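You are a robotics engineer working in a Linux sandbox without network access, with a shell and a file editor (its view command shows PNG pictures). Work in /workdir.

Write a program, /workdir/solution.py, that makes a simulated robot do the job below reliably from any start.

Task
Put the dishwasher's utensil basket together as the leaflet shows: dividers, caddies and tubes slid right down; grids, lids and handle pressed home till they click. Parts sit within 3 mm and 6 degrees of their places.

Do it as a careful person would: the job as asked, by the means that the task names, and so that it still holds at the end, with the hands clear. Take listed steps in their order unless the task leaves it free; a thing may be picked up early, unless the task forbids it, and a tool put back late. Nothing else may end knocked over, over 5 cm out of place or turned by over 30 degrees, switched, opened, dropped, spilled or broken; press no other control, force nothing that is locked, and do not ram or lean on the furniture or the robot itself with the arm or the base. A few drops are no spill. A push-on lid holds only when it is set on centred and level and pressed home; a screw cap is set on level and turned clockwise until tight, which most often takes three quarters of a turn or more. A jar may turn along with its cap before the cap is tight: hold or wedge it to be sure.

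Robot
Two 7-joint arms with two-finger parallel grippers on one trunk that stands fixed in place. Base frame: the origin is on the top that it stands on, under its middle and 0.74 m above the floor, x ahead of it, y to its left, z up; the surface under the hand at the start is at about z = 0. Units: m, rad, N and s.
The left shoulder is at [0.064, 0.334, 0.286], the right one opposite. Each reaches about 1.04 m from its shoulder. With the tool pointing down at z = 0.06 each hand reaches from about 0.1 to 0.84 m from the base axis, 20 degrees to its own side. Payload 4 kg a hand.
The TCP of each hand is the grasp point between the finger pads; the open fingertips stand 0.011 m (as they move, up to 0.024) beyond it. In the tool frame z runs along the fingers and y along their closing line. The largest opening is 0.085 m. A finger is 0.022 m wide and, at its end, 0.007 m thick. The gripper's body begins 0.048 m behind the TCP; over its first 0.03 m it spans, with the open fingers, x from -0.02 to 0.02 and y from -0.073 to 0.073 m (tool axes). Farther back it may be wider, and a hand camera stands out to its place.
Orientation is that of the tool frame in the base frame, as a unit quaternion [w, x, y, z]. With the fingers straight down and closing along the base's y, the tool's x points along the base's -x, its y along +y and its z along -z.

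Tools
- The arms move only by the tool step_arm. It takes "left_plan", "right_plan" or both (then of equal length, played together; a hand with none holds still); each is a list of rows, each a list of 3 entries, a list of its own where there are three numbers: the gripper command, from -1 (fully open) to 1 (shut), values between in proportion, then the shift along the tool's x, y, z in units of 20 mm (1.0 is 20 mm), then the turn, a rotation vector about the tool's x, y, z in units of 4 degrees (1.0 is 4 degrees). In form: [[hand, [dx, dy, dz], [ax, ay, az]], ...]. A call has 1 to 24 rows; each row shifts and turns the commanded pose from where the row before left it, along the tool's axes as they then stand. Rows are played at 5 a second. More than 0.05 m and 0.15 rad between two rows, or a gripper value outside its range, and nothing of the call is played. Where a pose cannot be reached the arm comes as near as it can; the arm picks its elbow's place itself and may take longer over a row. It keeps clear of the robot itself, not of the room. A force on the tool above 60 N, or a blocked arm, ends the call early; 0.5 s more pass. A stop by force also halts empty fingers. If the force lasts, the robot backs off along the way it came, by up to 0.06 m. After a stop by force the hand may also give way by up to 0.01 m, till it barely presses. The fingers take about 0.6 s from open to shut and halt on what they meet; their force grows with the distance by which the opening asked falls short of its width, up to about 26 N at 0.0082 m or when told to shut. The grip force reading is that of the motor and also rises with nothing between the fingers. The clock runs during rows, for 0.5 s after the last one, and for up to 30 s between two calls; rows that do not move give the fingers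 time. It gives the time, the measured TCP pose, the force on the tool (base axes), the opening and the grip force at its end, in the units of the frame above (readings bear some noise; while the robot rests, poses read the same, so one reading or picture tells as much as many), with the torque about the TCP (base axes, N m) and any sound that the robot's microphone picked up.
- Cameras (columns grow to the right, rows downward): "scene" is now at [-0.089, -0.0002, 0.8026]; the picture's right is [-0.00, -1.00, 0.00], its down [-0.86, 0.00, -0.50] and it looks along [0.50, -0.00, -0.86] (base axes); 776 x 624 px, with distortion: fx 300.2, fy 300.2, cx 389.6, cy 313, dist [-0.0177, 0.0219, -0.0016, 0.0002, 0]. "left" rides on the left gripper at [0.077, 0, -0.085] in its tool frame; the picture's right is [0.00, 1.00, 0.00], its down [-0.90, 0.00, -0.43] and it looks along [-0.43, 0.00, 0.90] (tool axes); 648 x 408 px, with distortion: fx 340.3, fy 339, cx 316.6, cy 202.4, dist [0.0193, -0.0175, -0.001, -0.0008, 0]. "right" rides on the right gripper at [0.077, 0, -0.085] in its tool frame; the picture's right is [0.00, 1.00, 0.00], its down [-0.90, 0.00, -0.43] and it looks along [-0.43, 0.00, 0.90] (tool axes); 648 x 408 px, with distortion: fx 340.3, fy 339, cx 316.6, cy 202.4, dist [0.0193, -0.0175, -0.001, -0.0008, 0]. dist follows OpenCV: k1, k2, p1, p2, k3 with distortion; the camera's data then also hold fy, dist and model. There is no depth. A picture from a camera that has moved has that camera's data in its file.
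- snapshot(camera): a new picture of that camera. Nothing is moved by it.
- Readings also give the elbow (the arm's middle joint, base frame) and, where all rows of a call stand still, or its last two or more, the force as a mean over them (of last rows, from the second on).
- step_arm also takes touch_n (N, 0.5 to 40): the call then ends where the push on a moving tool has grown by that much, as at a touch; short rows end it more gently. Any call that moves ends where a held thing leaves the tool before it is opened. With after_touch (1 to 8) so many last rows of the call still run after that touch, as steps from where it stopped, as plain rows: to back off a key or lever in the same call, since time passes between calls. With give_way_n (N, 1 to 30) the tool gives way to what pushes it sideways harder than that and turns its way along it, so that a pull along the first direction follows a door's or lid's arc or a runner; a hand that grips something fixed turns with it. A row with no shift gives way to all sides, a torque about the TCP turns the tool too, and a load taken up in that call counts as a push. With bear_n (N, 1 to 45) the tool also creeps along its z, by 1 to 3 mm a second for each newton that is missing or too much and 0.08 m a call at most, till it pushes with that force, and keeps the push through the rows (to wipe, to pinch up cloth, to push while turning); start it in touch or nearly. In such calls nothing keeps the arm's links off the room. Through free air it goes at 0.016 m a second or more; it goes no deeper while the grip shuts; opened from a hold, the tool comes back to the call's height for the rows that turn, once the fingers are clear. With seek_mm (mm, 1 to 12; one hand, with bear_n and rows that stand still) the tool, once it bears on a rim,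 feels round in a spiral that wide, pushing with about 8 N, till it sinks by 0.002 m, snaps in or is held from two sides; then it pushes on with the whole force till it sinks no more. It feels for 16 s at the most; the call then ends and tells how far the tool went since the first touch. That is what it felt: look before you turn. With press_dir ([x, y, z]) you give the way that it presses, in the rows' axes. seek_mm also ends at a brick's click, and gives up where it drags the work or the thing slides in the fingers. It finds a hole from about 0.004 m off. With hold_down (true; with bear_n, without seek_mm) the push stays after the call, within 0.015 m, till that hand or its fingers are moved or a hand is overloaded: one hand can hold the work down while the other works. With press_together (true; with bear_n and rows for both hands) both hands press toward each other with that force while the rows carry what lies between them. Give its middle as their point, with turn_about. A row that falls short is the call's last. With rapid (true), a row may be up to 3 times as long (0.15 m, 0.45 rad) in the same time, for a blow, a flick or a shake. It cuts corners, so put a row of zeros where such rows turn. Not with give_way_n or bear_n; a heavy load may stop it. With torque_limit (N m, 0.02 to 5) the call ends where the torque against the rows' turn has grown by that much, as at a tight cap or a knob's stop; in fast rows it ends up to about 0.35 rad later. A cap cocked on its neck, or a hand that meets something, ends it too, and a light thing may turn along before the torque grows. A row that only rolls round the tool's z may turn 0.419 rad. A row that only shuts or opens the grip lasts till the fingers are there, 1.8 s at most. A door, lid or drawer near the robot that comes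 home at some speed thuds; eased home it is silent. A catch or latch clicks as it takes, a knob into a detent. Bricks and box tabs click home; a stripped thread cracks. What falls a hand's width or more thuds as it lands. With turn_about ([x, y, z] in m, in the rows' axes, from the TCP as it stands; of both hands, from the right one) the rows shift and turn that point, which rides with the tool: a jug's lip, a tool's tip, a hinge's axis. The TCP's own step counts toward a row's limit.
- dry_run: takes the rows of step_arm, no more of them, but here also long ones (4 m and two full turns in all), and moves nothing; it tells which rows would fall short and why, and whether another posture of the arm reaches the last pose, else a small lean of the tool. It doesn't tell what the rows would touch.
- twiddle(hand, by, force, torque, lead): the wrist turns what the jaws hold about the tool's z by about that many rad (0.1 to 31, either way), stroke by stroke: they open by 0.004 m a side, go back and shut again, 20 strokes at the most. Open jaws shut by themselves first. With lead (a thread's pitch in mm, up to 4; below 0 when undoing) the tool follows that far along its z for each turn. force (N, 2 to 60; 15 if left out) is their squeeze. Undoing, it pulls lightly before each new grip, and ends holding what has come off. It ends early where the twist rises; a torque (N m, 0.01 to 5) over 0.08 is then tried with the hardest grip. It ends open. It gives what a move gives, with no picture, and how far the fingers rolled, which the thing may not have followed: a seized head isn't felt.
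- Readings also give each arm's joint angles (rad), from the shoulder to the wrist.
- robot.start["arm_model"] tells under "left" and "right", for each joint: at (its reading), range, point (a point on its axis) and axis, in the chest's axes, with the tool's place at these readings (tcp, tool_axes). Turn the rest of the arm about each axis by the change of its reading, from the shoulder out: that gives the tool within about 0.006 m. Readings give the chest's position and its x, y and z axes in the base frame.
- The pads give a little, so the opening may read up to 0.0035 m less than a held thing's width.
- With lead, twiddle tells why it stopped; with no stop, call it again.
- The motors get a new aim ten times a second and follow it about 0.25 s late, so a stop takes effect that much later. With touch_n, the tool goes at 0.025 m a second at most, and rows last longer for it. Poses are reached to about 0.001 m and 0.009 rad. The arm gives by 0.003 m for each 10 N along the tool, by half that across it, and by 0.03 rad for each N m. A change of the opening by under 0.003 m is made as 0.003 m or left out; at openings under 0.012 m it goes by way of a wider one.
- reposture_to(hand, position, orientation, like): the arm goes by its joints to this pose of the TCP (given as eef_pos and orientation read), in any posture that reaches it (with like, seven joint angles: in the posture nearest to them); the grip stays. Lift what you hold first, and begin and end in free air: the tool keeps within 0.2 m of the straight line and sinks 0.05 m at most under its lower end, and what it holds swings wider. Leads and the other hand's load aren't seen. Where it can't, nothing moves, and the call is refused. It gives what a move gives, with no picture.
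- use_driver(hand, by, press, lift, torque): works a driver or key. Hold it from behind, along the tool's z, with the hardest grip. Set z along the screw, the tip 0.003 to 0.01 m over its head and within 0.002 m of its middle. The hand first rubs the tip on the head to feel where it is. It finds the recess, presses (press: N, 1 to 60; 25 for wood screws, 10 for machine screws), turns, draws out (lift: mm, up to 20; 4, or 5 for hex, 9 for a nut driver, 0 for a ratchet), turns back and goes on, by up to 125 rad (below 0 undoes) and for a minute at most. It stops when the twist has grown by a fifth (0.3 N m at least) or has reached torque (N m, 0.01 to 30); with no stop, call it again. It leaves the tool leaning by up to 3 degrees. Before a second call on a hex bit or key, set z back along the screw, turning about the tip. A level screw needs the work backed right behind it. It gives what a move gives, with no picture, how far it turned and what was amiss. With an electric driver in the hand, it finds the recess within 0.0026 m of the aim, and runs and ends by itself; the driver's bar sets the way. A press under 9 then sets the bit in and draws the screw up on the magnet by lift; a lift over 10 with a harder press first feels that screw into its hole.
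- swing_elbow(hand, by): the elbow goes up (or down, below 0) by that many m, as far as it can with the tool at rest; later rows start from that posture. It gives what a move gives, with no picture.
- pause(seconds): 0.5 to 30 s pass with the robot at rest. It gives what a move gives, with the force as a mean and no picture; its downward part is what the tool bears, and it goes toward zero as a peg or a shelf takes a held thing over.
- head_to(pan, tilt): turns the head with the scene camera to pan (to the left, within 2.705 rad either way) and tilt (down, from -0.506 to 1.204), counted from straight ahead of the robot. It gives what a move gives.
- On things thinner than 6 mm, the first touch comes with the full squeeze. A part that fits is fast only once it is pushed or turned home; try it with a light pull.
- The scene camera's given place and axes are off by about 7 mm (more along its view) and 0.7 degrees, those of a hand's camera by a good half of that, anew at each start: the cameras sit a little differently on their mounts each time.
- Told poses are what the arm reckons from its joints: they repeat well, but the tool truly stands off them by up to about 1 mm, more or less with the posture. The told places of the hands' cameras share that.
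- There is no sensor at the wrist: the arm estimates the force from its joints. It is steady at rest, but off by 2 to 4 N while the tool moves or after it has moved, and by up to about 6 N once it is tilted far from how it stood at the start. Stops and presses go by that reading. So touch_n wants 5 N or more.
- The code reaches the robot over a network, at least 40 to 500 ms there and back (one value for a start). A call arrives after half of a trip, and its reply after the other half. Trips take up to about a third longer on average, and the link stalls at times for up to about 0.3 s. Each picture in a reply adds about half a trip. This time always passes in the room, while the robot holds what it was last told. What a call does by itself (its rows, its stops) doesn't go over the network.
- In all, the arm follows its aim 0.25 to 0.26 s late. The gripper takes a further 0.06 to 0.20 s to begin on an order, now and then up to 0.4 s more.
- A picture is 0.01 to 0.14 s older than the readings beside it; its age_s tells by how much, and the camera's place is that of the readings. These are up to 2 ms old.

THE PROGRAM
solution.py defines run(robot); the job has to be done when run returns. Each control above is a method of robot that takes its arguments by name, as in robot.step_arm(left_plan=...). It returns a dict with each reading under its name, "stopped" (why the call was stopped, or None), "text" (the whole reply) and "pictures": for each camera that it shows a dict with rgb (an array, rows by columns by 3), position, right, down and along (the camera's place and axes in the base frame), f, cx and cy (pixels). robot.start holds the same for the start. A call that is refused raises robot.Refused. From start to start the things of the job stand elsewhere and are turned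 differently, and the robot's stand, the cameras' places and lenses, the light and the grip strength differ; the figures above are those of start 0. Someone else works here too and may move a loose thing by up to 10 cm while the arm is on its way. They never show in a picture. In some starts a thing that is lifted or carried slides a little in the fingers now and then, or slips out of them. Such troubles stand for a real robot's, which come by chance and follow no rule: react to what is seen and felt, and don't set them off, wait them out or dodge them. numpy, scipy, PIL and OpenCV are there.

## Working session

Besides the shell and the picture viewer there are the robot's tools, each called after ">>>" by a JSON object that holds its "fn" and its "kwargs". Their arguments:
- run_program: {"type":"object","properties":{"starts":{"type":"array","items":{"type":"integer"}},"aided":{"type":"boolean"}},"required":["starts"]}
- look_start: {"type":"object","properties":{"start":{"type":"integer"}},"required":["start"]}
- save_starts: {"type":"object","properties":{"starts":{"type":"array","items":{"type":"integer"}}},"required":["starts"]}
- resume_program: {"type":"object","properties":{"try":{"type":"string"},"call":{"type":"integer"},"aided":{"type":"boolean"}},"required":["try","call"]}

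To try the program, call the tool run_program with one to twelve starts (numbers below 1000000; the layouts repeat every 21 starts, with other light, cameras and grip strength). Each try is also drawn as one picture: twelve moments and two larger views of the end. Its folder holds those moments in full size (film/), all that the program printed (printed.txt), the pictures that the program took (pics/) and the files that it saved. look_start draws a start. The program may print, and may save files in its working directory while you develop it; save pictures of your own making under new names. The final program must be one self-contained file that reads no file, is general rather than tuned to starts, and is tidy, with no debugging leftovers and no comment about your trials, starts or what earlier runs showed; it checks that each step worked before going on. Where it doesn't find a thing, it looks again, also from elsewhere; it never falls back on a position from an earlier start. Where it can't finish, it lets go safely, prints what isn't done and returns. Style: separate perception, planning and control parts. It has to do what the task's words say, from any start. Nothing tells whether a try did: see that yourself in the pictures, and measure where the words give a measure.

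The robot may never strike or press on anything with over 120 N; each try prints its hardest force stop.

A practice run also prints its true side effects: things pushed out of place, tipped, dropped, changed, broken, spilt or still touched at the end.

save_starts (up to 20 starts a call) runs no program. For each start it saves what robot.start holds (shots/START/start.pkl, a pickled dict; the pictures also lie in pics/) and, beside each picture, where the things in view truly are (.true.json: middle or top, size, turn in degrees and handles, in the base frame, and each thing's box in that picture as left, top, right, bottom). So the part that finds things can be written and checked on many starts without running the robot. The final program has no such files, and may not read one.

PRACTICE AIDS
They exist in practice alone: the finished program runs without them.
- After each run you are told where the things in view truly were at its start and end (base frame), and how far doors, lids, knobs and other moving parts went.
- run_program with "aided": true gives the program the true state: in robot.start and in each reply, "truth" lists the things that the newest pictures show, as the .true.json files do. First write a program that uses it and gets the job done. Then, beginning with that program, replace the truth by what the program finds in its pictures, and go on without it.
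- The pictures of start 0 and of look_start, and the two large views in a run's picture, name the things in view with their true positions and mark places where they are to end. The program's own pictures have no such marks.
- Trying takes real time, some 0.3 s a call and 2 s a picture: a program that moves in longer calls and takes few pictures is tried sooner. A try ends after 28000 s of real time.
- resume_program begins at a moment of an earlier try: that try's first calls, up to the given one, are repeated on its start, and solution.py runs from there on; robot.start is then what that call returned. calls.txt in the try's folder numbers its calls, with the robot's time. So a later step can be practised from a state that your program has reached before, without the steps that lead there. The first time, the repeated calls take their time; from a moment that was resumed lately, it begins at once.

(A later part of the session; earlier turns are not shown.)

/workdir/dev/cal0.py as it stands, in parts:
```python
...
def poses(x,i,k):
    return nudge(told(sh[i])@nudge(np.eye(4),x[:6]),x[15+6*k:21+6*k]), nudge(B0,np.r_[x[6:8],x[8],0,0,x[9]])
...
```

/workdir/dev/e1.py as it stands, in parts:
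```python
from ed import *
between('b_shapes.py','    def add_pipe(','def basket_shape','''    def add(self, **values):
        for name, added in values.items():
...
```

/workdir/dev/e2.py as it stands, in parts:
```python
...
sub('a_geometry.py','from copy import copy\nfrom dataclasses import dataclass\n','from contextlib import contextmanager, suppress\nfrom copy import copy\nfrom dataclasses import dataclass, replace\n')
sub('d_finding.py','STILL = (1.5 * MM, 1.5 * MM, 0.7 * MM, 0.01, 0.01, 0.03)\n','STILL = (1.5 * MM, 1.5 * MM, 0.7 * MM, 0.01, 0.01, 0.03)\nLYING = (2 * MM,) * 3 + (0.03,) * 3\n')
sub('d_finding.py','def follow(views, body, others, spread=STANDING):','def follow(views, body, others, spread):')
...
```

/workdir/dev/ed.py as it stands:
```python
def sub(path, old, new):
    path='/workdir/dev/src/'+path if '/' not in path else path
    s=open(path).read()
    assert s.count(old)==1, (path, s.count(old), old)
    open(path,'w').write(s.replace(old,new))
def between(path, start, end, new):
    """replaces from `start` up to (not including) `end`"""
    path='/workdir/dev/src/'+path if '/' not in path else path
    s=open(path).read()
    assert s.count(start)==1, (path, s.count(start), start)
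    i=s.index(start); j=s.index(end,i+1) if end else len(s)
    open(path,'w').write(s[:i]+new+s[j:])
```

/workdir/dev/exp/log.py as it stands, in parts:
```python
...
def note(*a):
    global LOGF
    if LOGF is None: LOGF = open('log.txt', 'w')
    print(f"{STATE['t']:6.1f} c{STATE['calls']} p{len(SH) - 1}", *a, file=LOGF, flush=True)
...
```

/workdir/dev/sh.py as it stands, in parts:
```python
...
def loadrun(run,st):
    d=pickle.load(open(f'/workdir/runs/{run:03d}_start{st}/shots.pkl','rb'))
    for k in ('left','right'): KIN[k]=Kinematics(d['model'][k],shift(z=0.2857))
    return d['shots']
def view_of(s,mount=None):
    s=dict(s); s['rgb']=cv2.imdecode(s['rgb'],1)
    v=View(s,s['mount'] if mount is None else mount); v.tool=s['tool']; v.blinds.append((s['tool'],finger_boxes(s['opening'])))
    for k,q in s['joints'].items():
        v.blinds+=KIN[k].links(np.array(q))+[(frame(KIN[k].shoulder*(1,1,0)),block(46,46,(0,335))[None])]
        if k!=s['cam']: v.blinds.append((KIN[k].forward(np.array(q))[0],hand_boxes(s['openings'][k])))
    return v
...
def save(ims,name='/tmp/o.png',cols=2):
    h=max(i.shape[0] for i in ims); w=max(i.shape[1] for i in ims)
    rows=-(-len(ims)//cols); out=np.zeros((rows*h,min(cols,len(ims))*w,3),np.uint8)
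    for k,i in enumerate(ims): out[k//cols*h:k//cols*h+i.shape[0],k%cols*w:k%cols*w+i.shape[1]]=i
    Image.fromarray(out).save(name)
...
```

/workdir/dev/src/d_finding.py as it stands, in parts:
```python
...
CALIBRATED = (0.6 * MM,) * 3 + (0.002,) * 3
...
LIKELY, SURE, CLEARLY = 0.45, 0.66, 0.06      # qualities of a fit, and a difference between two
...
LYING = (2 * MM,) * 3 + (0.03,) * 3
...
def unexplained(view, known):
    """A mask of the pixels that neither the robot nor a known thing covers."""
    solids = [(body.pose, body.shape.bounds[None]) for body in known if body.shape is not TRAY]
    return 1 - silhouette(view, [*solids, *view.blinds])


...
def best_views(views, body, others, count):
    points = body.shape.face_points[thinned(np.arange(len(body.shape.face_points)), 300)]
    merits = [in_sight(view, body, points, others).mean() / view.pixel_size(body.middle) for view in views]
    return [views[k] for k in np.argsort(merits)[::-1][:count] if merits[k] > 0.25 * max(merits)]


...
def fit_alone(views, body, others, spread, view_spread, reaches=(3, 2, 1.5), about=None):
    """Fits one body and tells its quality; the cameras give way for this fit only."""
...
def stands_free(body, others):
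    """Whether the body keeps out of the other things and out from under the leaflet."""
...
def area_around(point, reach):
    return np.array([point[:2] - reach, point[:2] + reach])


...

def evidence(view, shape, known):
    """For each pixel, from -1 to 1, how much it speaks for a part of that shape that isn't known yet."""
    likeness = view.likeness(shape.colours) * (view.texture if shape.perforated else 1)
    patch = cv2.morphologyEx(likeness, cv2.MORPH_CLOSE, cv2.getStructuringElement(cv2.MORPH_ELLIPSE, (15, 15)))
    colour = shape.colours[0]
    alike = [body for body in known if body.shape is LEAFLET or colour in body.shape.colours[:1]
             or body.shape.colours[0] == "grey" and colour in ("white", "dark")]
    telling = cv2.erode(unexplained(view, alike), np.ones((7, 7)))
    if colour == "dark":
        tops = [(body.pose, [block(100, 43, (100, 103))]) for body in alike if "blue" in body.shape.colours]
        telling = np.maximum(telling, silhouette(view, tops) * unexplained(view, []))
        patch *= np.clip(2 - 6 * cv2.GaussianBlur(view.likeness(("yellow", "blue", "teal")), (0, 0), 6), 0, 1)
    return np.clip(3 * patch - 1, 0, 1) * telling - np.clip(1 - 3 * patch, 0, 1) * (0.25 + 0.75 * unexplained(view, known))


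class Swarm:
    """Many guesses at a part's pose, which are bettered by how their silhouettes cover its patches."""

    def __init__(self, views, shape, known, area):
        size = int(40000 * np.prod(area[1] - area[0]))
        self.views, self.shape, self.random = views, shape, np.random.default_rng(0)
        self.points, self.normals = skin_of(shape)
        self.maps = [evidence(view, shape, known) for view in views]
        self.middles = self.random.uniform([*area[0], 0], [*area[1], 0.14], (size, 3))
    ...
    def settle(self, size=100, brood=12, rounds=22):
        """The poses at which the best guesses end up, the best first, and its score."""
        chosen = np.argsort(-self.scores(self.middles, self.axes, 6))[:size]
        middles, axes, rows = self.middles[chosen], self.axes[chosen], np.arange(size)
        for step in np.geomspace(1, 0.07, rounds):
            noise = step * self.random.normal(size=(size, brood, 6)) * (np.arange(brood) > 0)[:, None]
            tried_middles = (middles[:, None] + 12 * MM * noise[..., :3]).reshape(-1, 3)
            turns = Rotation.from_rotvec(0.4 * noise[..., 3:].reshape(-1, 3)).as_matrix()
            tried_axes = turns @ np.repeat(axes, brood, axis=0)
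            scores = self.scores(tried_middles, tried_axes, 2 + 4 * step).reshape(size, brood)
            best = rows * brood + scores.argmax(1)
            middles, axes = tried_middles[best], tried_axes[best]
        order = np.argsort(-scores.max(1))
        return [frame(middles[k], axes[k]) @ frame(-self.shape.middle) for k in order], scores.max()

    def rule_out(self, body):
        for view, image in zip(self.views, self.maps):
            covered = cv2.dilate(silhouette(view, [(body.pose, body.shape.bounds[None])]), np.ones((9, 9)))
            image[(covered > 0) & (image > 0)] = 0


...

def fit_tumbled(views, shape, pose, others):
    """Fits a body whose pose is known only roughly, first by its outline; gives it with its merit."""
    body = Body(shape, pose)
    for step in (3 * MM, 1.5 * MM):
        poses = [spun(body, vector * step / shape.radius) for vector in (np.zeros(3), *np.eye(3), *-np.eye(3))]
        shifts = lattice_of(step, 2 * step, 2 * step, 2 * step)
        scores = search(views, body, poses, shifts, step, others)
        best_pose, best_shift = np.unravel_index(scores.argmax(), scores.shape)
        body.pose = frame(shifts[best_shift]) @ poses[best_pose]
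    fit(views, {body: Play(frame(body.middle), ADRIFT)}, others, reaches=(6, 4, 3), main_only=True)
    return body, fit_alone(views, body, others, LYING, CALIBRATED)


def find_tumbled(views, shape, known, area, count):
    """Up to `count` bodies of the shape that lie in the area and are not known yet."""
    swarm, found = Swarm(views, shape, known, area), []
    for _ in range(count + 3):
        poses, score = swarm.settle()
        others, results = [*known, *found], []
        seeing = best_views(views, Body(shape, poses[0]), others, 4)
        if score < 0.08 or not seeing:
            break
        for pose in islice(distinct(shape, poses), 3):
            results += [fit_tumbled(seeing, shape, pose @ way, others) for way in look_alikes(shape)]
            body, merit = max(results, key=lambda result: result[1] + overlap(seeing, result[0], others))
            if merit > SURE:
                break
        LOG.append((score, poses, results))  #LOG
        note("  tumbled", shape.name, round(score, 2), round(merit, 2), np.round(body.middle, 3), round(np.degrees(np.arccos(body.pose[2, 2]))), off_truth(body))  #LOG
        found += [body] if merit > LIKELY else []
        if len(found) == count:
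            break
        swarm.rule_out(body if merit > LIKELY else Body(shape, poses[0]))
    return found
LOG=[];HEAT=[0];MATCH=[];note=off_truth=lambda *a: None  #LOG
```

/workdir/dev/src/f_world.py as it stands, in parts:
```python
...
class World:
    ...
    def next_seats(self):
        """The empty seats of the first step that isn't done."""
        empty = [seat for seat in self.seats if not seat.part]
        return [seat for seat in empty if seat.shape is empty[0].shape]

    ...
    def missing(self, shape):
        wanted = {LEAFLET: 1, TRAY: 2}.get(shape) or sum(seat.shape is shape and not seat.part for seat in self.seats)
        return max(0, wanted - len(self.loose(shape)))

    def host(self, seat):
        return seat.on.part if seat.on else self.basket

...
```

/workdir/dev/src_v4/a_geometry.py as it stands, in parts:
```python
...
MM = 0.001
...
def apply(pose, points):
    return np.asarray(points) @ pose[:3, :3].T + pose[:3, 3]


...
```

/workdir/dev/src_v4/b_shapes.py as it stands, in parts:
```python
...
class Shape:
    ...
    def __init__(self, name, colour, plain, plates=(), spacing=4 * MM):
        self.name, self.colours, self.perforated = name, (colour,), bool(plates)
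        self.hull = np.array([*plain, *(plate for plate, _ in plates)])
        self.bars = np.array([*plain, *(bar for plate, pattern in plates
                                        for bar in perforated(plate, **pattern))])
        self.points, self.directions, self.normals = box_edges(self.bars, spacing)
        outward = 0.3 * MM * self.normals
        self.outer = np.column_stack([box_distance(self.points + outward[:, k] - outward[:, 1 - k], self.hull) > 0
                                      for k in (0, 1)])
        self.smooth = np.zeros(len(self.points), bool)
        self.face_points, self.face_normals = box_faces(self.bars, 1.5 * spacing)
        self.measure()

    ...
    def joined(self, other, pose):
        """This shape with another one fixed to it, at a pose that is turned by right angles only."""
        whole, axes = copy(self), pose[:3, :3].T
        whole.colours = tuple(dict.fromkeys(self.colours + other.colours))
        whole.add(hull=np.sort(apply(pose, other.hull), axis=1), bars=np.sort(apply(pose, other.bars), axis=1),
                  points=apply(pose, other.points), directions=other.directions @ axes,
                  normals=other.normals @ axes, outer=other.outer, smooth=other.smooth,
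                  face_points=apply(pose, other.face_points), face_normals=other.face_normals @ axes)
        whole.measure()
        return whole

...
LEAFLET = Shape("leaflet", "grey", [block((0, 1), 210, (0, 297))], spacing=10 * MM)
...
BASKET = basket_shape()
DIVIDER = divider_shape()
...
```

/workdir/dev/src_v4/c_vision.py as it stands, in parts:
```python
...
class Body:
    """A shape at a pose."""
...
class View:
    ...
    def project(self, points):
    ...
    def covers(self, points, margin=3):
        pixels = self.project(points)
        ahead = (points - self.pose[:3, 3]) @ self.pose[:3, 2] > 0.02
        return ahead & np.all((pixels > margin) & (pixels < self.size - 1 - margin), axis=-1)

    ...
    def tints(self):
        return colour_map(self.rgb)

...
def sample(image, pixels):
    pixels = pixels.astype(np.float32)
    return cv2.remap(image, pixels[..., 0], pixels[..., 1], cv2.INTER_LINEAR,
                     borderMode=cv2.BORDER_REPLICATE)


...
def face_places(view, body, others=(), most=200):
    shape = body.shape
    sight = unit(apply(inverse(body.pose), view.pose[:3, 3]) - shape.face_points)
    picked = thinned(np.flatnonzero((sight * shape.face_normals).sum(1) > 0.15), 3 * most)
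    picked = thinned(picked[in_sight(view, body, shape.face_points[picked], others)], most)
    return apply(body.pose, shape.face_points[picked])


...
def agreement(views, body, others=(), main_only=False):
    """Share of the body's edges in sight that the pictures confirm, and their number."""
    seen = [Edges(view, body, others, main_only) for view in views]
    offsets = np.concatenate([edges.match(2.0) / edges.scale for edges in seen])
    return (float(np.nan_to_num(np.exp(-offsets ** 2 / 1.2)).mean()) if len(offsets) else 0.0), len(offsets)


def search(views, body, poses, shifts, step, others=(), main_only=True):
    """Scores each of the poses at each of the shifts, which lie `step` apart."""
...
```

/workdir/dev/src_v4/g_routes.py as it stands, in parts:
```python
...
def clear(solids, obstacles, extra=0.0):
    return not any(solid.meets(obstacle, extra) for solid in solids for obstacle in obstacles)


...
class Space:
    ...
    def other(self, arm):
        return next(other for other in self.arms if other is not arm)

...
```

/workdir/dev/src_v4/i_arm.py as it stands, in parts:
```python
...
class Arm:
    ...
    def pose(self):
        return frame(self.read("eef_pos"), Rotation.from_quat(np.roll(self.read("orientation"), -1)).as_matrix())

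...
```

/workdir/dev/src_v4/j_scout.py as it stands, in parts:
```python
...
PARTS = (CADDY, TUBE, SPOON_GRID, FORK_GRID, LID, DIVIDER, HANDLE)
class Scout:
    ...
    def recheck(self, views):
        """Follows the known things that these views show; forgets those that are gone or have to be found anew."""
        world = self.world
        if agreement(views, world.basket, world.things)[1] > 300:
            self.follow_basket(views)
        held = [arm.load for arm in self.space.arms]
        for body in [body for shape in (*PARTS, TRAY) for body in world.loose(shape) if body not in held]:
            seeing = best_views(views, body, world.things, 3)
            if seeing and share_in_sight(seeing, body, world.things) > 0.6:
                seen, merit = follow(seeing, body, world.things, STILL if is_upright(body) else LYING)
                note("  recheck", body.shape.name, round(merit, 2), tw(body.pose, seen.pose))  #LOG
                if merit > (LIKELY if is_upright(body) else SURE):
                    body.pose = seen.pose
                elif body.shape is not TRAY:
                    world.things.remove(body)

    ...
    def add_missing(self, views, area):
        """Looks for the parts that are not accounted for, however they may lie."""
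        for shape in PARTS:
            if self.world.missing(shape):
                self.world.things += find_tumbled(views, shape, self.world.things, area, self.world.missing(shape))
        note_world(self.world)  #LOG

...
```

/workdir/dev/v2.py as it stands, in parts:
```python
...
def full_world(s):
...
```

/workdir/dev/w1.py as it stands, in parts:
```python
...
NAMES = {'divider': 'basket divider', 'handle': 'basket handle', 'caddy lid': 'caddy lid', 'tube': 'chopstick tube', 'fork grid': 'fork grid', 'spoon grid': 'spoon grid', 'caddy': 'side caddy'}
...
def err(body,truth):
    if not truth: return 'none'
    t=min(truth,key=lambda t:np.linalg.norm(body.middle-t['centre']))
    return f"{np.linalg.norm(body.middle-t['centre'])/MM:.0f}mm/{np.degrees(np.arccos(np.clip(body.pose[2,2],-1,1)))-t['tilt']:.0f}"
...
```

View /tmp/o.png

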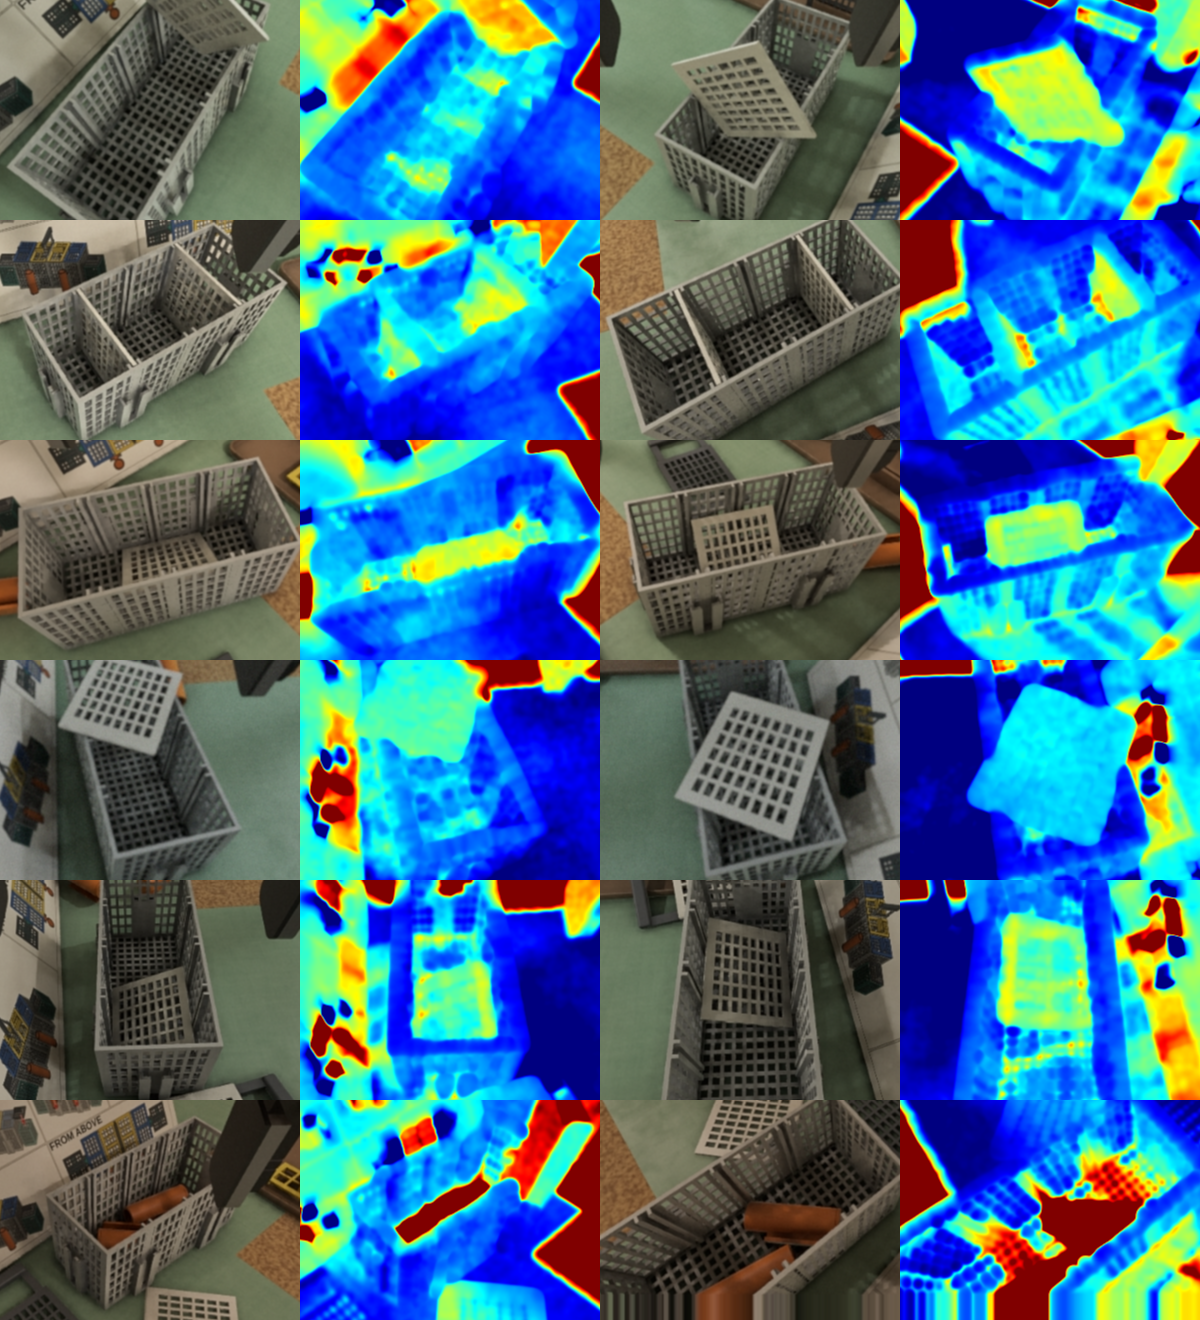

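```bash
cd /workdir/dev; python3 - <<'E'
from ed import *
sub('b_shapes.py','''        self.name, self.colours, self.perforated = name, (colour,), bool(plates)
''','''        self.name, self.colours, self.perforated = name, (colour,), bool(plates)
        self.pieces = []        # shapes that have been joined to it, with their poses
''')
sub('b_shapes.py','''        whole.colours = tuple(dict.fromkeys(self.colours + other.colours))
''','''        whole.colours, whole.pieces = tuple(dict.fromkeys(self.colours + other.colours)), [*self.pieces, (other, pose)]
''')
between('d_finding.py','def evidence(','class Swarm','''def creamier(view, basket):
    """For each pixel, 0 to 1, how much warmer than the basket's rim the brightest things around it are."""
    rim = apply(basket.pose, BASKET.face_points[BASKET.face_points[:, 2] > BASKET.bounds[1, 2] - 0.1 * MM])
    rim = rim[view.covers(rim)]
    if not len(rim):
        return 0.0
    weights = np.exp(8 * (view.tints[2] - 5)) * view.likeness(("white",)) + 1e-4
    warmth = cv2.GaussianBlur(weights * view.tints[0], (0, 0), 2.5) / cv2.GaussianBlur(weights, (0, 0), 2.5)
    return np.clip((warmth - np.quantile(sample(warmth, view.project(rim)[None]), 0.35) - CR[0]) / CR[1], 0, 1)


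CR=[0.03,0.06]
def evidence(view, shape, known):
    """For each pixel, from -1 to 1, how much it speaks for a part of that shape that isn't known yet."""
    def beyond(bodies):
        return cv2.erode(unexplained(view, bodies), np.ones((7, 7)))

    likeness = view.likeness(shape.colours) * (view.texture if shape.perforated else 1)
    patch = cv2.morphologyEx(likeness, cv2.MORPH_CLOSE, cv2.getStructuringElement(cv2.MORPH_ELLIPSE, (15, 15)))
    basket = next(body for body in known if body.shape.name == BASKET.name)
    seated = [Body(piece, basket.pose @ pose) for piece, pose in basket.shape.pieces]
    telling = beyond([body for body in known if body.shape is LEAFLET or body.shape.colours[0] in shape.colours])
    if shape is DIVIDER:
        telling *= beyond([body for body in seated if body.shape is DIVIDER])
        patch *= np.maximum(beyond([basket]), creamier(view, basket))
    elif "dark" in shape.colours:
        telling *= np.maximum(beyond([basket]), 1 - beyond([body for body in seated if body.shape is not DIVIDER]))
        patch *= np.clip(2 - 6 * cv2.GaussianBlur(view.likeness(("yellow", "blue", "teal")), (0, 0), 6), 0, 1)
    return np.clip(3 * patch - 1, 0, 1) * telling - np.clip(1 - 3 * patch, 0, 1) * (0.25 + 0.75 * unexplained(view, known))


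''')
sub('d_finding.py','''        chosen = np.argsort(-self.scores(self.middles, self.axes, 6))[:size]
''','''        batches = [slice(first, first + 5000) for first in range(0, len(self.middles), 5000)]
        scores = np.concatenate([self.scores(self.middles[batch], self.axes[batch], 6) for batch in batches])
        chosen = np.argsort(-scores)[:size]
''')
E
cat > x6.py <<'E'
from w1 import *
import d_finding
def case(run,st,ks,spot,name='divider'):
    sh=loadrun(run,st); W=full_world(sh[ks[0]]).things; shape=BYNAME[name]
    truth={tuple(t['centre']):t for k in ks for t in sh[k]['truth'] if t['name']==NAMES[name]}.values()
    pcs=[Body(p,W[0].pose@q) for p,q in W[0].shape.pieces]
    truth=[t for t in truth if all(np.linalg.norm(b.middle-t['centre'])>8*MM for b in W+pcs if b.shape is shape)]
    return shape,[view_of(sh[k]) for k in ks],W,np.array(spot),truth
CASES=[(20,13,range(35,39),(0.44,0.09)),(20,14,range(37,41),(0.435,0.193)),(16,2,range(34,38),(0.411,0.016)),(16,5,range(39,43),(0.463,0.151)),(16,9,range(38,42),(0.453,0.246)),(16,1,range(34,38),(0.412,0.175)),(16,9,range(33,37),(0.443,0.286)),(20,15,range(38,42),(0.3,0.05)),(20,15,range(52,56),(0.3,0.05))]
if __name__=='__main__':
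  for c in CASES[int(sys.argv[1])::2]:
    shape,views,W,spot,truth=case(*c); LOG.clear(); t0=time.process_time()
    found=find_tumbled(views,shape,W,area_around(spot,0.2),2)
    print(c[:2],[f"z{t['centre'][2]/MM:.0f}t{t['tilt']}" for t in truth],'found',[err(b,truth) for b in found],'|',
          ' ; '.join(f"{s:.2f} {err(Body(shape,p[0]),truth)} "+' '.join(f"{m:.2f}:{err(b,truth)}" for b,m in sorted(r,key=lambda x:-x[1])[:2]) for s,p,r in LOG),f'{time.process_time()-t0:.0f}s',flush=True)
E
export OMP_NUM_THREADS=1 OPENBLAS_NUM_THREADS=1; (python3 x6.py 0 > /tmp/a0 2>&1 &  python3 x6.py 1 > /tmp/a1 2>&1; wait); cat /tmp/a0 /tmp/a1
```

```text
(20, 13) ['z121t52'] found ['2mm/0'] | 0.99 3mm/74 0.75:2mm/0 0.65:3mm/76 5s
(16, 2) ['z35t51'] found ['2mm/-1'] | 0.76 7mm/82 0.77:2mm/-1 0.65:2mm/79 ; 0.11 145mm/90 0.27:264mm/30 0.23:265mm/54 9s
(16, 9) ['z23t90', 'z23t74'] found ['2mm/-0'] | 1.00 6mm/3 0.89:2mm/-0 0.75:2mm/32 ; 0.28 18mm/-3 0.39:11mm/5 0.36:11mm/-5 11s
(16, 9) ['z23t74'] found ['2mm/-0'] | 1.12 3mm/1 0.88:2mm/-0 0.74:2mm/33 5s
(20, 15) ['z2t90'] found ['2mm/-0'] | 1.41 1mm/-0 0.93:2mm/-0 0.72:1mm/0 5s
(20, 14) ['z52t0'] found [] |  2s
(16, 5) ['z18t90', 'z102t90'] found ['1mm/-1'] | 0.17 230mm/1 0.68:1mm/-1 0.58:3mm/-2 ; 0.14 223mm/10 0.33:229mm/11 0.29:229mm/-11 11s
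(16, 1) ['z2t90'] found ['1mm/-0'] | 0.95 3mm/-2 0.89:1mm/-0 0.69:1mm/0 5s
(20, 15) ['z2t90'] found ['168mm/-90'] | 0.47 182mm/-12 0.48:160mm/0 0.47:161mm/-0 ; 0.14 153mm/-38 0.42:149mm/45 0.40:149mm/-45 14s
```

```bash
cd /workdir/dev; cat > x4.py <<'E'
from x6 import *
ims=[]
for c in eval(sys.argv[1]):
    shape,views,W,spot,truth=case(*CASES[c])
    print([(b.shape.name,np.round(b.middle,2).tolist()) for b in W if b.shape.name in('divider','basket')],truth[0]['centre'])
    for v in views:
        e=evidence(v,DIVIDER,W)
        ims+= [cv2.resize(np.dstack([np.clip(-e,0,1)*.5,np.clip(e,0,1),0*e])[::-1,::-1]*140+v.rgb[::-1,::-1]*0.45,None,fx=.5,fy=.5).astype(np.uint8)]
save(ims,cols=4)
E
python3 x4.py "[1,3,8]"
```

```text
[('basket', [0.44, 0.14, 0.05])] [0.43, 0.193, 0.052]
[('basket', [0.44, 0.14, 0.05])] [0.338, 0.4, 0.018]
[('basket', [0.4, 0.15, 0.05])] [0.282, 0.05, 0.002]
```

View /tmp/o.png

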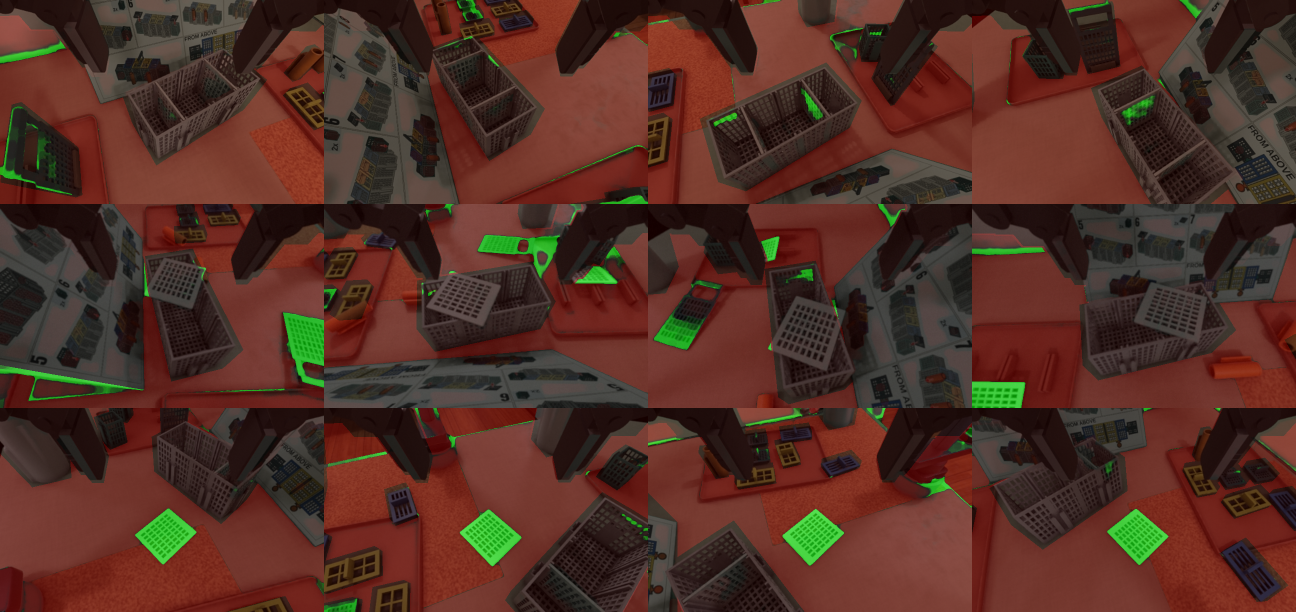

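```bash
cd /workdir/dev; sed -i 's/^CR=.*/CR=[0.012,0.05]/' src/d_finding.py; sed -i 's/(20,15,range(38,42),(0.3,0.05)),/(17,5,range(33,37),(0.43,0.13)),/' x6.py; export OMP_NUM_THREADS=1 OPENBLAS_NUM_THREADS=1; (python3 x6.py 0 > /tmp/a0 2>&1 &  python3 x6.py 1 > /tmp/a1 2>&1; wait); cat /tmp/a0 /tmp/a1
```

```text
(20, 13) ['z121t52'] found ['2mm/0'] | 1.06 5mm/78 0.75:2mm/0 0.65:3mm/76 5s
(16, 2) ['z35t51'] found ['6mm/78', '98mm/128'] | 1.06 12mm/37 0.75:6mm/78 0.62:6mm/-1 ; 0.18 102mm/-48 0.67:98mm/128 0.65:98mm/-49 5s
(16, 9) ['z23t90', 'z23t74'] found ['2mm/-0', '1mm/0'] | 1.08 5mm/4 0.89:2mm/-0 0.75:2mm/32 ; 0.72 20mm/1 0.72:1mm/0 0.55:1mm/0 7s
(16, 9) ['z23t74'] found ['2mm/-0'] | 1.19 3mm/2 0.88:2mm/-0 0.74:2mm/33 5s
(20, 15) ['z2t90'] found ['2mm/-0'] | 1.41 1mm/-0 0.93:2mm/-0 0.72:1mm/0 4s
(20, 14) ['z52t0'] found ['8mm/92'] | 0.20 7mm/61 0.46:8mm/92 0.45:8mm/88 7s
(16, 5) ['z18t90', 'z102t90'] found ['1mm/-0', '8mm/-1'] | 0.89 4mm/3 0.79:1mm/-0 0.59:1mm/0 ; 0.16 159mm/-24 0.48:8mm/-1 0.41:7mm/2 7s
(16, 1) ['z2t90'] found ['1mm/-0'] | 0.99 1mm/0 0.89:1mm/-0 0.69:1mm/0 4s
(17, 5) [] found [] |  2s
```

```bash
cd /workdir/dev; cat > x7.py <<'E'
from w1 import *
# seat hypotheses on all look-around sets
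import re
for run,st in [(20,13),(20,14),(20,15),(17,1),(17,2),(17,5),(18,9),(18,10)]:
    sh=loadrun(run,st)
    for l in open(f'/workdir/runs/{run:03d}_start{st}/log.txt'):
        m=re.search(r' p(\d+) +follow basket',l)
        if not m: continue
        n=int(m[1]); ks=range(n-3,n+1)
        if len({sh[k]['cam'] for k in ks})>1 or n+1>=len(sh): continue
        w=full_world(sh[n+1]); views=[view_of(sh[k]) for k in ks]
        w.things=[b for b in w.things if b in w.assembly or np.linalg.norm(b.middle-w.basket.middle)>0.15]
        out=[]
        cur=w.next_seats()[0].shape
        for seat in w.seats:
            if seat.shape is not cur or seat.part: continue
            home=w.host(seat).pose@seat.pose; b=Body(seat.shape,home)
            seeing=best_views(views,b,w.things,4)
            if not seeing: continue
            merit=fit_alone(seeing,b,w.things,LYING,CALIBRATED)
            tr=[t for k in ks for t in sh[k]['truth'] if t['name']==NAMES[cur.name] and np.linalg.norm(t['centre']-Body(cur,home).middle)<0.012]
            out.append(f"{merit:.2f}/{agreement(seeing,b,w.things,True)[0]:.2f}{'TRUE' if tr else ''}")
        print(run,st,n,cur.name,*out)
E
python3 x7.py
```

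```text
20 13 38 divider 0.31/0.48 0.24/0.36
20 14 22 divider 0.13/0.44 0.23/0.39
20 14 40 divider 0.65/0.85TRUE
20 15 41 divider 0.16/0.41 0.30/0.35
20 15 55 divider 0.26/0.34
17 2 112 tube 0.36/0.33 0.00/0.29
17 2 167 tube 0.29/0.30 0.00/0.26
17 5 36 divider 0.18/0.43
17 5 54 spoon grid 0.70/0.68TRUE 0.00/0.49
17 5 158 tube 0.63/0.64TRUE
17 5 162 tube 0.63/0.63TRUE
17 5 166 tube 0.60/0.62TRUE
17 5 170 tube 0.61/0.61TRUE
17 5 174 tube 0.62/0.63TRUE
17 5 178 tube 0.65/0.67TRUE
17 5 182 tube 0.60/0.61TRUE
17 5 186 tube 0.66/0.69TRUE
17 5 190 tube 0.58/0.57TRUE
17 5 194 tube 0.62/0.61TRUE
17 5 198 tube 0.59/0.61TRUE
17 5 202 tube 0.60/0.61TRUE
17 5 206 tube 0.68/0.65TRUE
17 5 210 tube 0.63/0.62TRUE
18 9 59 fork grid 0.00/0.69 0.00/0.79
18 10 40 spoon grid 0.00/0.48 0.00/0.50
```

```bash
cd /workdir/dev; python3 - <<'E'
from ed import *
sub('d_finding.py','''- CR[0]) / CR[1], 0, 1)


CR=[0.012,0.05]
''','''- 0.012) / 0.05, 0, 1)


''')
sub('d_finding.py','''    def rule_out(self, body):''','''    def support(self, body, others):
        """The mean evidence at the places where the views should show the body."""
        places = [face_places(view, body, others) for view in self.views]
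        values = [sample(image, view.project(seen)[None])[0]
                  for view, image, seen in zip(self.views, self.maps, places) if len(seen)]
        return np.concatenate(values).mean() if values else 0.0

    def rule_out(self, body):''')
sub('d_finding.py','''        LOG.append((score, poses, results))  #LOG
        note("  tumbled", shape.name, round(score, 2), round(merit, 2),''','''        LOG.append((swarm.support(body, others), poses, results))  #LOG
        note("  tumbled", shape.name, round(score, 2), round(swarm.support(body, others), 2), round(merit, 2),''')
sub('d_finding.py','''def fit_tumbled(''','''def find_seated(views, shape, home, others):
    """The body that has fallen into its seat by itself, in a list; an empty one if none has."""
    body = Body(shape, home)
    seeing = best_views(views, body, others, 4)
    return [body] if seeing and fit_alone(seeing, body, others, LYING, CALIBRATED) > LIKELY + 0.05 and stands_free(body, others) else []


def fit_tumbled(''')
sub('j_scout.py','''        for shape in PARTS:
            if self.world.missing(shape):
                self.world.things += find_tumbled(views, shape, self.world.things, area, self.world.missing(shape))
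''','''        world = self.world
        for seat in world.next_seats():
            if world.missing(seat.shape):
                world.things += find_seated(views, seat.shape, world.host(seat).pose @ seat.pose, world.things)
        for shape in PARTS:
            if world.missing(shape):
                world.things += find_tumbled(views, shape, world.things, area, world.missing(shape))
''')
E
export OMP_NUM_THREADS=1 OPENBLAS_NUM_THREADS=1; (python3 x6.py 0 > /tmp/a0 2>&1 &  python3 x6.py 1 > /tmp/a1 2>&1; wait); cat /tmp/a0 /tmp/a1 | cut -c1-200;  ( (python3 w1.py 1; python3 w1.py 2) > /tmp/a0 2>&1 &  (python3 w1.py 5; python3 w1.py 9) > /tmp/a1 2>&1; wait); cat /tmp/a0 /tmp/a1 | cut -c1-200
```

```text
(20, 13) ['z121t52'] found ['2mm/0'] | 0.77 5mm/78 0.75:2mm/0 0.65:3mm/76 5s
(16, 2) ['z35t51'] found ['6mm/78', '98mm/128'] | 0.88 12mm/37 0.75:6mm/78 0.62:6mm/-1 ; 0.15 102mm/-48 0.67:98mm/128 0.65:98mm/-49 5s
(16, 9) ['z23t90', 'z23t74'] found ['2mm/-0', '1mm/0'] | 0.81 5mm/4 0.89:2mm/-0 0.75:2mm/32 ; 0.65 20mm/1 0.72:1mm/0 0.55:1mm/0 8s
(16, 9) ['z23t74'] found ['2mm/-0'] | 0.86 3mm/2 0.88:2mm/-0 0.74:2mm/33 5s
(20, 15) ['z2t90'] found ['2mm/-0'] | 1.00 1mm/-0 0.93:2mm/-0 0.72:1mm/0 6s
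(20, 14) ['z52t0'] found ['8mm/92'] | 0.29 7mm/61 0.46:8mm/92 0.45:8mm/88 8s
(16, 5) ['z18t90', 'z102t90'] found ['1mm/-0', '8mm/-1'] | 0.37 4mm/3 0.79:1mm/-0 0.59:1mm/0 ; 0.77 159mm/-24 0.48:8mm/-1 0.41:7mm/2 7s
(16, 1) ['z2t90'] found ['1mm/-0'] | 0.85 1mm/0 0.89:1mm/-0 0.69:1mm/0 5s
(17, 5) [] found [] |  2s
1 19 handle ['z3t89'] found ['1mm/0'] | 0.87 7mm/0 0.84:1mm/0 0.55:2mm/2 3s
1 24 tube ['Bz16t90'] found ['1mm/0'] | 0.81 10mm/8 0.73:1mm/0 0.68:6mm/0 6s
1 29 tube ['Bz16t90', 'Bz20t90'] found ['30mm/-7', '7mm/-2'] | 0.62 35mm/-7 0.53:30mm/-7 0.52:30mm/-7 ; 0.57 4mm/-2 0.72:7mm/-2 0.68:7mm/3 24s
1 34 divider ['z2t90'] found ['1mm/-0'] | 0.85 1mm/0 0.89:1mm/-0 0.69:1mm/0 3s
1 39 divider ['z41t90'] found ['1mm/0'] | 0.89 4mm/-2 0.81:1mm/0 0.63:2mm/-0 3s
1 44 caddy ['z45t9'] found ['2mm/0'] | 0.90 2mm/5 0.79:2mm/0 0.74:9mm/0 11s
1 49 caddy lid ['z17t0'] found ['1mm/1'] | 0.90 3mm/4 0.75:1mm/1 0.64:7mm/179 3s
1 54 caddy lid ['z17t0', 'z16t141'] found ['1mm/3', '1mm/1'] | 0.80 9mm/-111 0.70:1mm/3 0.65:8mm/-103 ; 0.88 2mm/6 0.75:1mm/1 0.62:7mm/179 6s
1 59 spoon grid ['z17t0'] found ['1mm/0'] | 0.99 4mm/179 0.83:1mm/0 0.66:6mm/180 3s
1 64 spoon grid ['Bz17t160', 'z17t0'] found ['1mm/1', '10mm/-143'] | 0.81 3mm/174 0.76:1mm/1 0.63:6mm/178 ; 0.85 18mm/-140 0.61:10mm/-143 0.59:6mm/8 7s
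1 69 fork grid ['z27t24'] found ['8mm/0'] | 0.39 23mm/148 0.59:8mm/0 0.53:17mm/128 4s
2 19 handle ['z3t89'] found ['1mm/0'] | 0.88 8mm/-0 0.82:1mm/0 0.46:1mm/3 3s
2 24 tube ['z12t90'] found ['1mm/1'] | 0.82 4mm/1 0.77:1mm/1 0.74:5mm/2 7s
2 29 tube ['z20t90'] found ['1mm/0'] | 0.93 1mm/7 0.82:1mm/0 0.80:2mm/0 8s
2 34 divider ['Bz35t51'] found ['6mm/78'] | 0.88 12mm/37 0.75:6mm/78 0.62:6mm/-1 3s
2 39 divider ['Bz49t95', 'Bz35t51'] found ['12mm/6', '67mm/78'] | 0.77 17mm/64 0.52:12mm/6 0.46:6mm/70 ; 0.46 71mm/77 0.45:67mm/78 0.33:68mm/66 12s
2 44 caddy ['Bz87t26'] found ['2mm/1'] | 0.87 8mm/107 0.55:2mm/1 0.55:1mm/127 34s
2 49 caddy ['z31t90', 'Bz87t26'] found ['1mm/-0'] | 0.90 5mm/3 0.77:1mm/-0 0.73:7mm/-0 ; 0.78 10mm/92 0.44:3mm/-7 0.43:3mm/140 46s
2 54 caddy lid ['z113t0'] found [] | 0.59 205mm/49 0.41:209mm/119 0.38:208mm/49 9s
2 59 caddy lid ['z30t45', 'z113t0'] found ['1mm/0'] | 0.82 3mm/4 0.71:1mm/0 0.52:5mm/88 5s
2 64 spoon grid ['z26t20'] found ['2mm/-1'] | 1.00 5mm/143 0.83:2mm/-1 0.69:4mm/141 3s
2 69 spoon grid ['z26t20', 'z132t9'] found ['1mm/-0', '1mm/-1'] | 0.97 9mm/159 0.73:1mm/-0 0.60:6mm/163 ; 0.99 10mm/140 0.75:1mm/-1 0.63:6mm/141 5s
2 74 fork grid ['z15t5'] found ['1mm/-0'] | 0.96 2mm/6 0.82:1mm/-0 0.70:5mm/170 3s
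5 18 handle ['z10t84'] found ['3mm/-0'] | 0.86 12mm/9 0.65:3mm/-0 0.47:2mm/-7 4s
5 23 tube ['z23t88'] found ['1mm/1'] | 0.84 5mm/9 0.83:1mm/1 0.80:2mm/1 8s
5 28 tube ['z23t89', 'z12t90'] found ['1mm/-0', '1mm/0'] | 0.87 4mm/4 0.77:1mm/-0 0.73:1mm/2 ; 0.76 3mm/0 0.79:1mm/0 0.77:4mm/1 14s
5 33 divider ['z38t90'] found ['1mm/-0'] | 0.81 6mm/-4 0.68:1mm/-0 0.57:1mm/0 3s
5 39 divider ['z102t90'] found ['1mm/-0'] | 0.37 4mm/3 0.79:1mm/-0 0.59:1mm/0 3s
5 46 caddy lid ['z22t14'] found ['2mm/7'] | 0.72 2mm/12 0.45:2mm/7 0.43:5mm/6 7s
5 51 caddy lid ['z13t0'] found ['1mm/0'] | 0.89 2mm/2 0.71:1mm/0 0.60:7mm/178 3s
5 56 spoon grid ['z106t5'] found ['1mm/0'] | 0.85 1mm/10 0.68:1mm/0 0.58:6mm/170 2s
5 61 fork grid ['z13t0'] found ['1mm/0'] | 0.99 2mm/5 0.85:1mm/0 0.75:5mm/180 3s
5 66 fork grid ['z114t3', 'z13t0'] found ['1mm/0', '0mm/0'] | 0.92 9mm/168 0.68:1mm/0 0.60:7mm/174 ; 0.88 4mm/12 0.74:0mm/0 0.64:7mm/179 4s
9 18 handle ['z18t92'] found ['2mm/0'] | 0.81 13mm/1 0.84:2mm/0 0.51:2mm/-4 3s
9 23 tube ['z16t90'] found ['1mm/-0'] | 0.83 1mm/4 0.83:1mm/-0 0.77:1mm/-0 7s
9 28 tube ['z16t90', 'z16t90'] found ['1mm/-0', '2mm/0'] | 0.75 2mm/-2 0.82:1mm/-0 0.73:1mm/0 ; 0.59 1mm/1 0.80:2mm/0 0.75:1mm/1 15s
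9 33 divider ['z23t74'] found ['2mm/-0'] | 0.86 3mm/2 0.88:2mm/-0 0.74:2mm/33 3s
9 38 divider ['Bz23t90', 'z23t74'] found ['2mm/-0', '1mm/0'] | 0.81 5mm/4 0.89:2mm/-0 0.75:2mm/32 ; 0.65 20mm/1 0.72:1mm/0 0.55:1mm/0 8s
9 43 caddy ['z30t90'] found ['1mm/0'] | 0.99 8mm/2 0.75:1mm/0 0.70:8mm/-0 13s
9 48 caddy ['z30t90', 'z107t44'] found ['2mm/-0', '1mm/-0'] | 0.79 11mm/84 0.79:2mm/-0 0.75:7mm/-0 ; 0.98 8mm/-2 0.73:1mm/-0 0.67:8mm/-0 46s
9 53 caddy lid ['z17t0'] found ['1mm/1'] | 0.99 2mm/1 0.82:1mm/1 0.64:5mm/177 4s
9 58 caddy lid ['z17t0', 'z23t13'] found ['1mm/0', '1mm/0'] | 0.99 20mm/0 0.80:1mm/0 0.69:5mm/180 ; 0.81 3mm/0 0.76:1mm/0 0.66:6mm/154 9s
9 64 fork grid ['z34t16'] found ['2mm/-1'] | 0.97 8mm/145 0.80:2mm/-1 0.70:5mm/148 3s
9 69 fork grid ['z13t0', 'z33t15'] found ['2mm/-0', '1mm/0'] | 0.92 4mm/151 0.81:2mm/-0 0.73:5mm/151 ; 0.94 1mm/1 0.85:1mm/0 0.74:5mm/180 5s
```

```bash
cd /workdir/dev; python3 - <<'E'
from ed import *
sub('d_finding.py','''        found += [body] if merit > LIKELY else []
        if len(found) == count:
            break
        swarm.rule_out(body if merit > LIKELY else Body(shape, poses[0]))''','''        is_real = merit > LIKELY and swarm.support(body, others) > 0.25
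        found += [body] if is_real else []
        if len(found) == count:
            break
        swarm.rule_out(body if is_real else Body(shape, poses[0]))''')
E
./lg.sh 020 15 190 | sed -n '8,200p' | grep -v "^.*world" | head -70;  python3 sh.py 20 15 "[22,36,51,57,58,59]"
```

```text
 190.9 c63 p18 see divider 0.7 [0.5 0.1 -0.1 0.3 0 0.3] truth[-1.4, 0.5, 1.0, 0.2] tilt 0
 196.6 c66 p18 gripped 0.0028 [0.1 -0.7 -0.6 -0.1 0.1 -0.4]
 197.7 c67 p18 -> seat [0.052 0 0.004] 0 0.0
 199.3 c68 p18 route left 2
 209.0 c71 p18 watcher [0.47 -0.05 0.27]
 211.2 c75 p20 work [0.79 0.72] held [2.1 0.6 0.4 -0.1 0.3 -0.2] host [-0.2 0.2 0 0 0 0]
 214.3 c78 p20 INJECT divider [0.45 0.096 0.156]
 219.2 c82 p22 TROUBLE the divider isn't seen in the hand
 219.2 c82 p22 -> seat [0.052 0 0.004] 180 0.0
 240.2 c86 p22 watcher [0.43 -0.05 0.27]
 242.5 c90 p24 TROUBLE the divider isn't seen in the hand
 242.5 c90 p24 -> seat [-0.052 0 0.004] 0 0.0
 262.6 c93 p24 watcher [0.47 0.06 0.27]
 264.9 c97 p26 TROUBLE the divider isn't seen in the hand
 264.9 c97 p26 -> seat [-0.052 0 0.004] 180 0.2
 286.1 c100 p26 watcher [0.43 0.06 0.27]
 288.4 c104 p28 TROUBLE the divider isn't seen in the hand
 288.4 c104 p28 -> seat [0.052 0 0.004] 0 3.0
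 309.8 c107 p28 watcher [0.47 -0.05 0.27]
 312.1 c111 p30 TROUBLE the divider isn't seen in the hand
 312.1 c111 p30 -> seat [0.052 0 0.004] 180 3.0
 332.1 c114 p30 watcher [0.43 -0.05 0.27]
 334.3 c118 p32 TROUBLE the divider isn't seen in the hand
 334.3 c118 p32 -> seat [-0.052 0 0.004] 0 3.0
 354.5 c121 p32 watcher [0.47 0.06 0.27]
 356.8 c125 p34 TROUBLE the divider isn't seen in the hand
 356.8 c125 p34 -> seat [-0.052 0 0.004] 180 3.2
 378.1 c128 p34 watcher [0.43 0.06 0.27]
 380.4 c132 p36 TROUBLE the divider isn't seen in the hand
 380.4 c132 p36 -> LAY None None None
 386.7 c133 p36 route left 2
 412.3 c144 p37 route left 2
 444.7 c158 p41 follow basket 0.55 [-40.1 6.6 -0.1 0 0 20.8] truth[0.7, 1.0, -0.1, -0.8] tilt 0
 444.7 c158 p41 recheck caddy 0.73 [0.2 0 0.2 -0.1 0 0.3]
 444.7 c158 p41 recheck tube 0.65 [0.8 -0.4 -0.1 -0.5 -0.5 -0.9]
 444.7 c158 p41 recheck tube 0.6 [0.1 -0.2 0.1 -0.1 0.2 -0.5]
 444.7 c158 p41 recheck spoon grid 0.69 [0.2 -0.2 -0.2 0.2 -0.1 0.1]
 444.7 c158 p41 recheck spoon grid 0.72 [-0.2 -0.3 -0.5 -0.2 -0.1 0.2]
 444.7 c158 p41 recheck fork grid 0.71 [0.8 -0.4 0.3 -0.3 -0.1 0]
 444.7 c158 p41 recheck caddy lid 0.66 [0.5 -0.4 -0.1 0.1 -0.2 0.3]
 444.7 c158 p41 recheck caddy lid 0.72 [0.6 0.1 0 -0.4 -0.3 0]
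 444.7 c158 p41 recheck divider 0.38 [0.2 0.3 -0.5 0.1 -0.8 0.7]
 444.7 c158 p41 recheck handle 0.82 [0.6 1.7 -0.1 0.1 -0.2 0.2]
 444.7 c158 p41 recheck tray 0.55 [1.3 -0.9 -0.3 -0.6 -0.3 -0.2]
 444.7 c158 p41 tumbled divider 1.39 0.91 [0.283 0.046 0.002] 90 truth[-0.4, 0.9, 0.4, 72.9] tilt 90
 444.7 c158 p41 == divider left from [0.426 0.523 0.053] seat lean 0 cost 0.0
 444.7 c158 p41 route right 2
 473.9 c165 p42 see divider 0.66 [0.5 -0.2 -0.1 0 -0.1 0.1] truth[-1.0, 0.5, 0.9, 0.0] tilt 0
 479.6 c168 p42 gripped 0.0028 [0.2 -0.2 -0.8 -0.2 0.2 0.2]
 480.7 c169 p42 -> seat [0.052 0 0.004] 0 0.0
 482.5 c170 p42 route left 2
 493.7 c173 p42 watcher [0.5 -0.02 0.27]
 495.9 c177 p44 work [0.79 0.72] held [-0.4 0.6 4.2 -0.1 0.2 -0.2] host [-2.7 0.2 0.1 0 0 0.7]
 501.1 c182 p46 work [0.77 0.72] held [0.1 0.5 0.3 -0.1 0 -0.2] host [0.4 -0.1 0 0 0 0]
 501.1 c182 p46 miss [-1.8 -1.4 0.1 0.3 0.2 0]
 504.9 c187 p48 work [0.78 0.72] held [0.1 0.5 -0.1 0 0 -0.2] host [-0.1 -0.1 0 0 0 0]
 504.9 c187 p48 miss [0 0 0.2 0.3 0.2 0]
 513.1 c189 p48 entry None [1.5 2.1 86.9 0.1 -0.2 -0.1]
 521.1 c191 p48 down 0.0 [-0.1 0.1 1.2]
 526.4 c197 p50 seat 0.66 [0.6 -0.1 0.1 0.2 -0.3 -0.1] truth[-1.5, -0.1, 0.1, -0.2] tilt 0
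 526.4 c197 p50 == divider left from [0.283 0.046 0.002] PINCH83 lean 0 cost 3.0
 541.8 c203 p51 see divider 0.73 [-0.8 -0.7 0.5 0 -0.4 0] truth[-1.2, 0.3, 0.6, -28.5] tilt 90
 552.5 c208 p51 gripped 0.0829 [-1 3.6 -1 0 0.2 0.1]
 553.8 c209 p51 -> HANDOVER [0.363 0.034 0.236] -96 -1.4
 556.2 c212 p51 INJECT divider [0.28 0.049 0.137]
 559.9 c213 p51 TROUBLE the divider slipped out of the fingers
 594.6 c227 p55 follow basket 0.76 [0.8 0.5 -0.1 0 0 0] truth[-1.4, 1.4, -0.1, -0.0] tilt 0
 594.6 c227 p55 recheck caddy 0.74 [0.1 0 0 0.1 0 -0.1]
 594.6 c227 p55 recheck tube 0.62 [0.5 -0.5 -0.3 0.1 -0.2 -0.1]
 594.6 c227 p55 recheck spoon grid 0.7 [-0.3 -0.2 -0.4 0.1 -0.3 -0.2]
```

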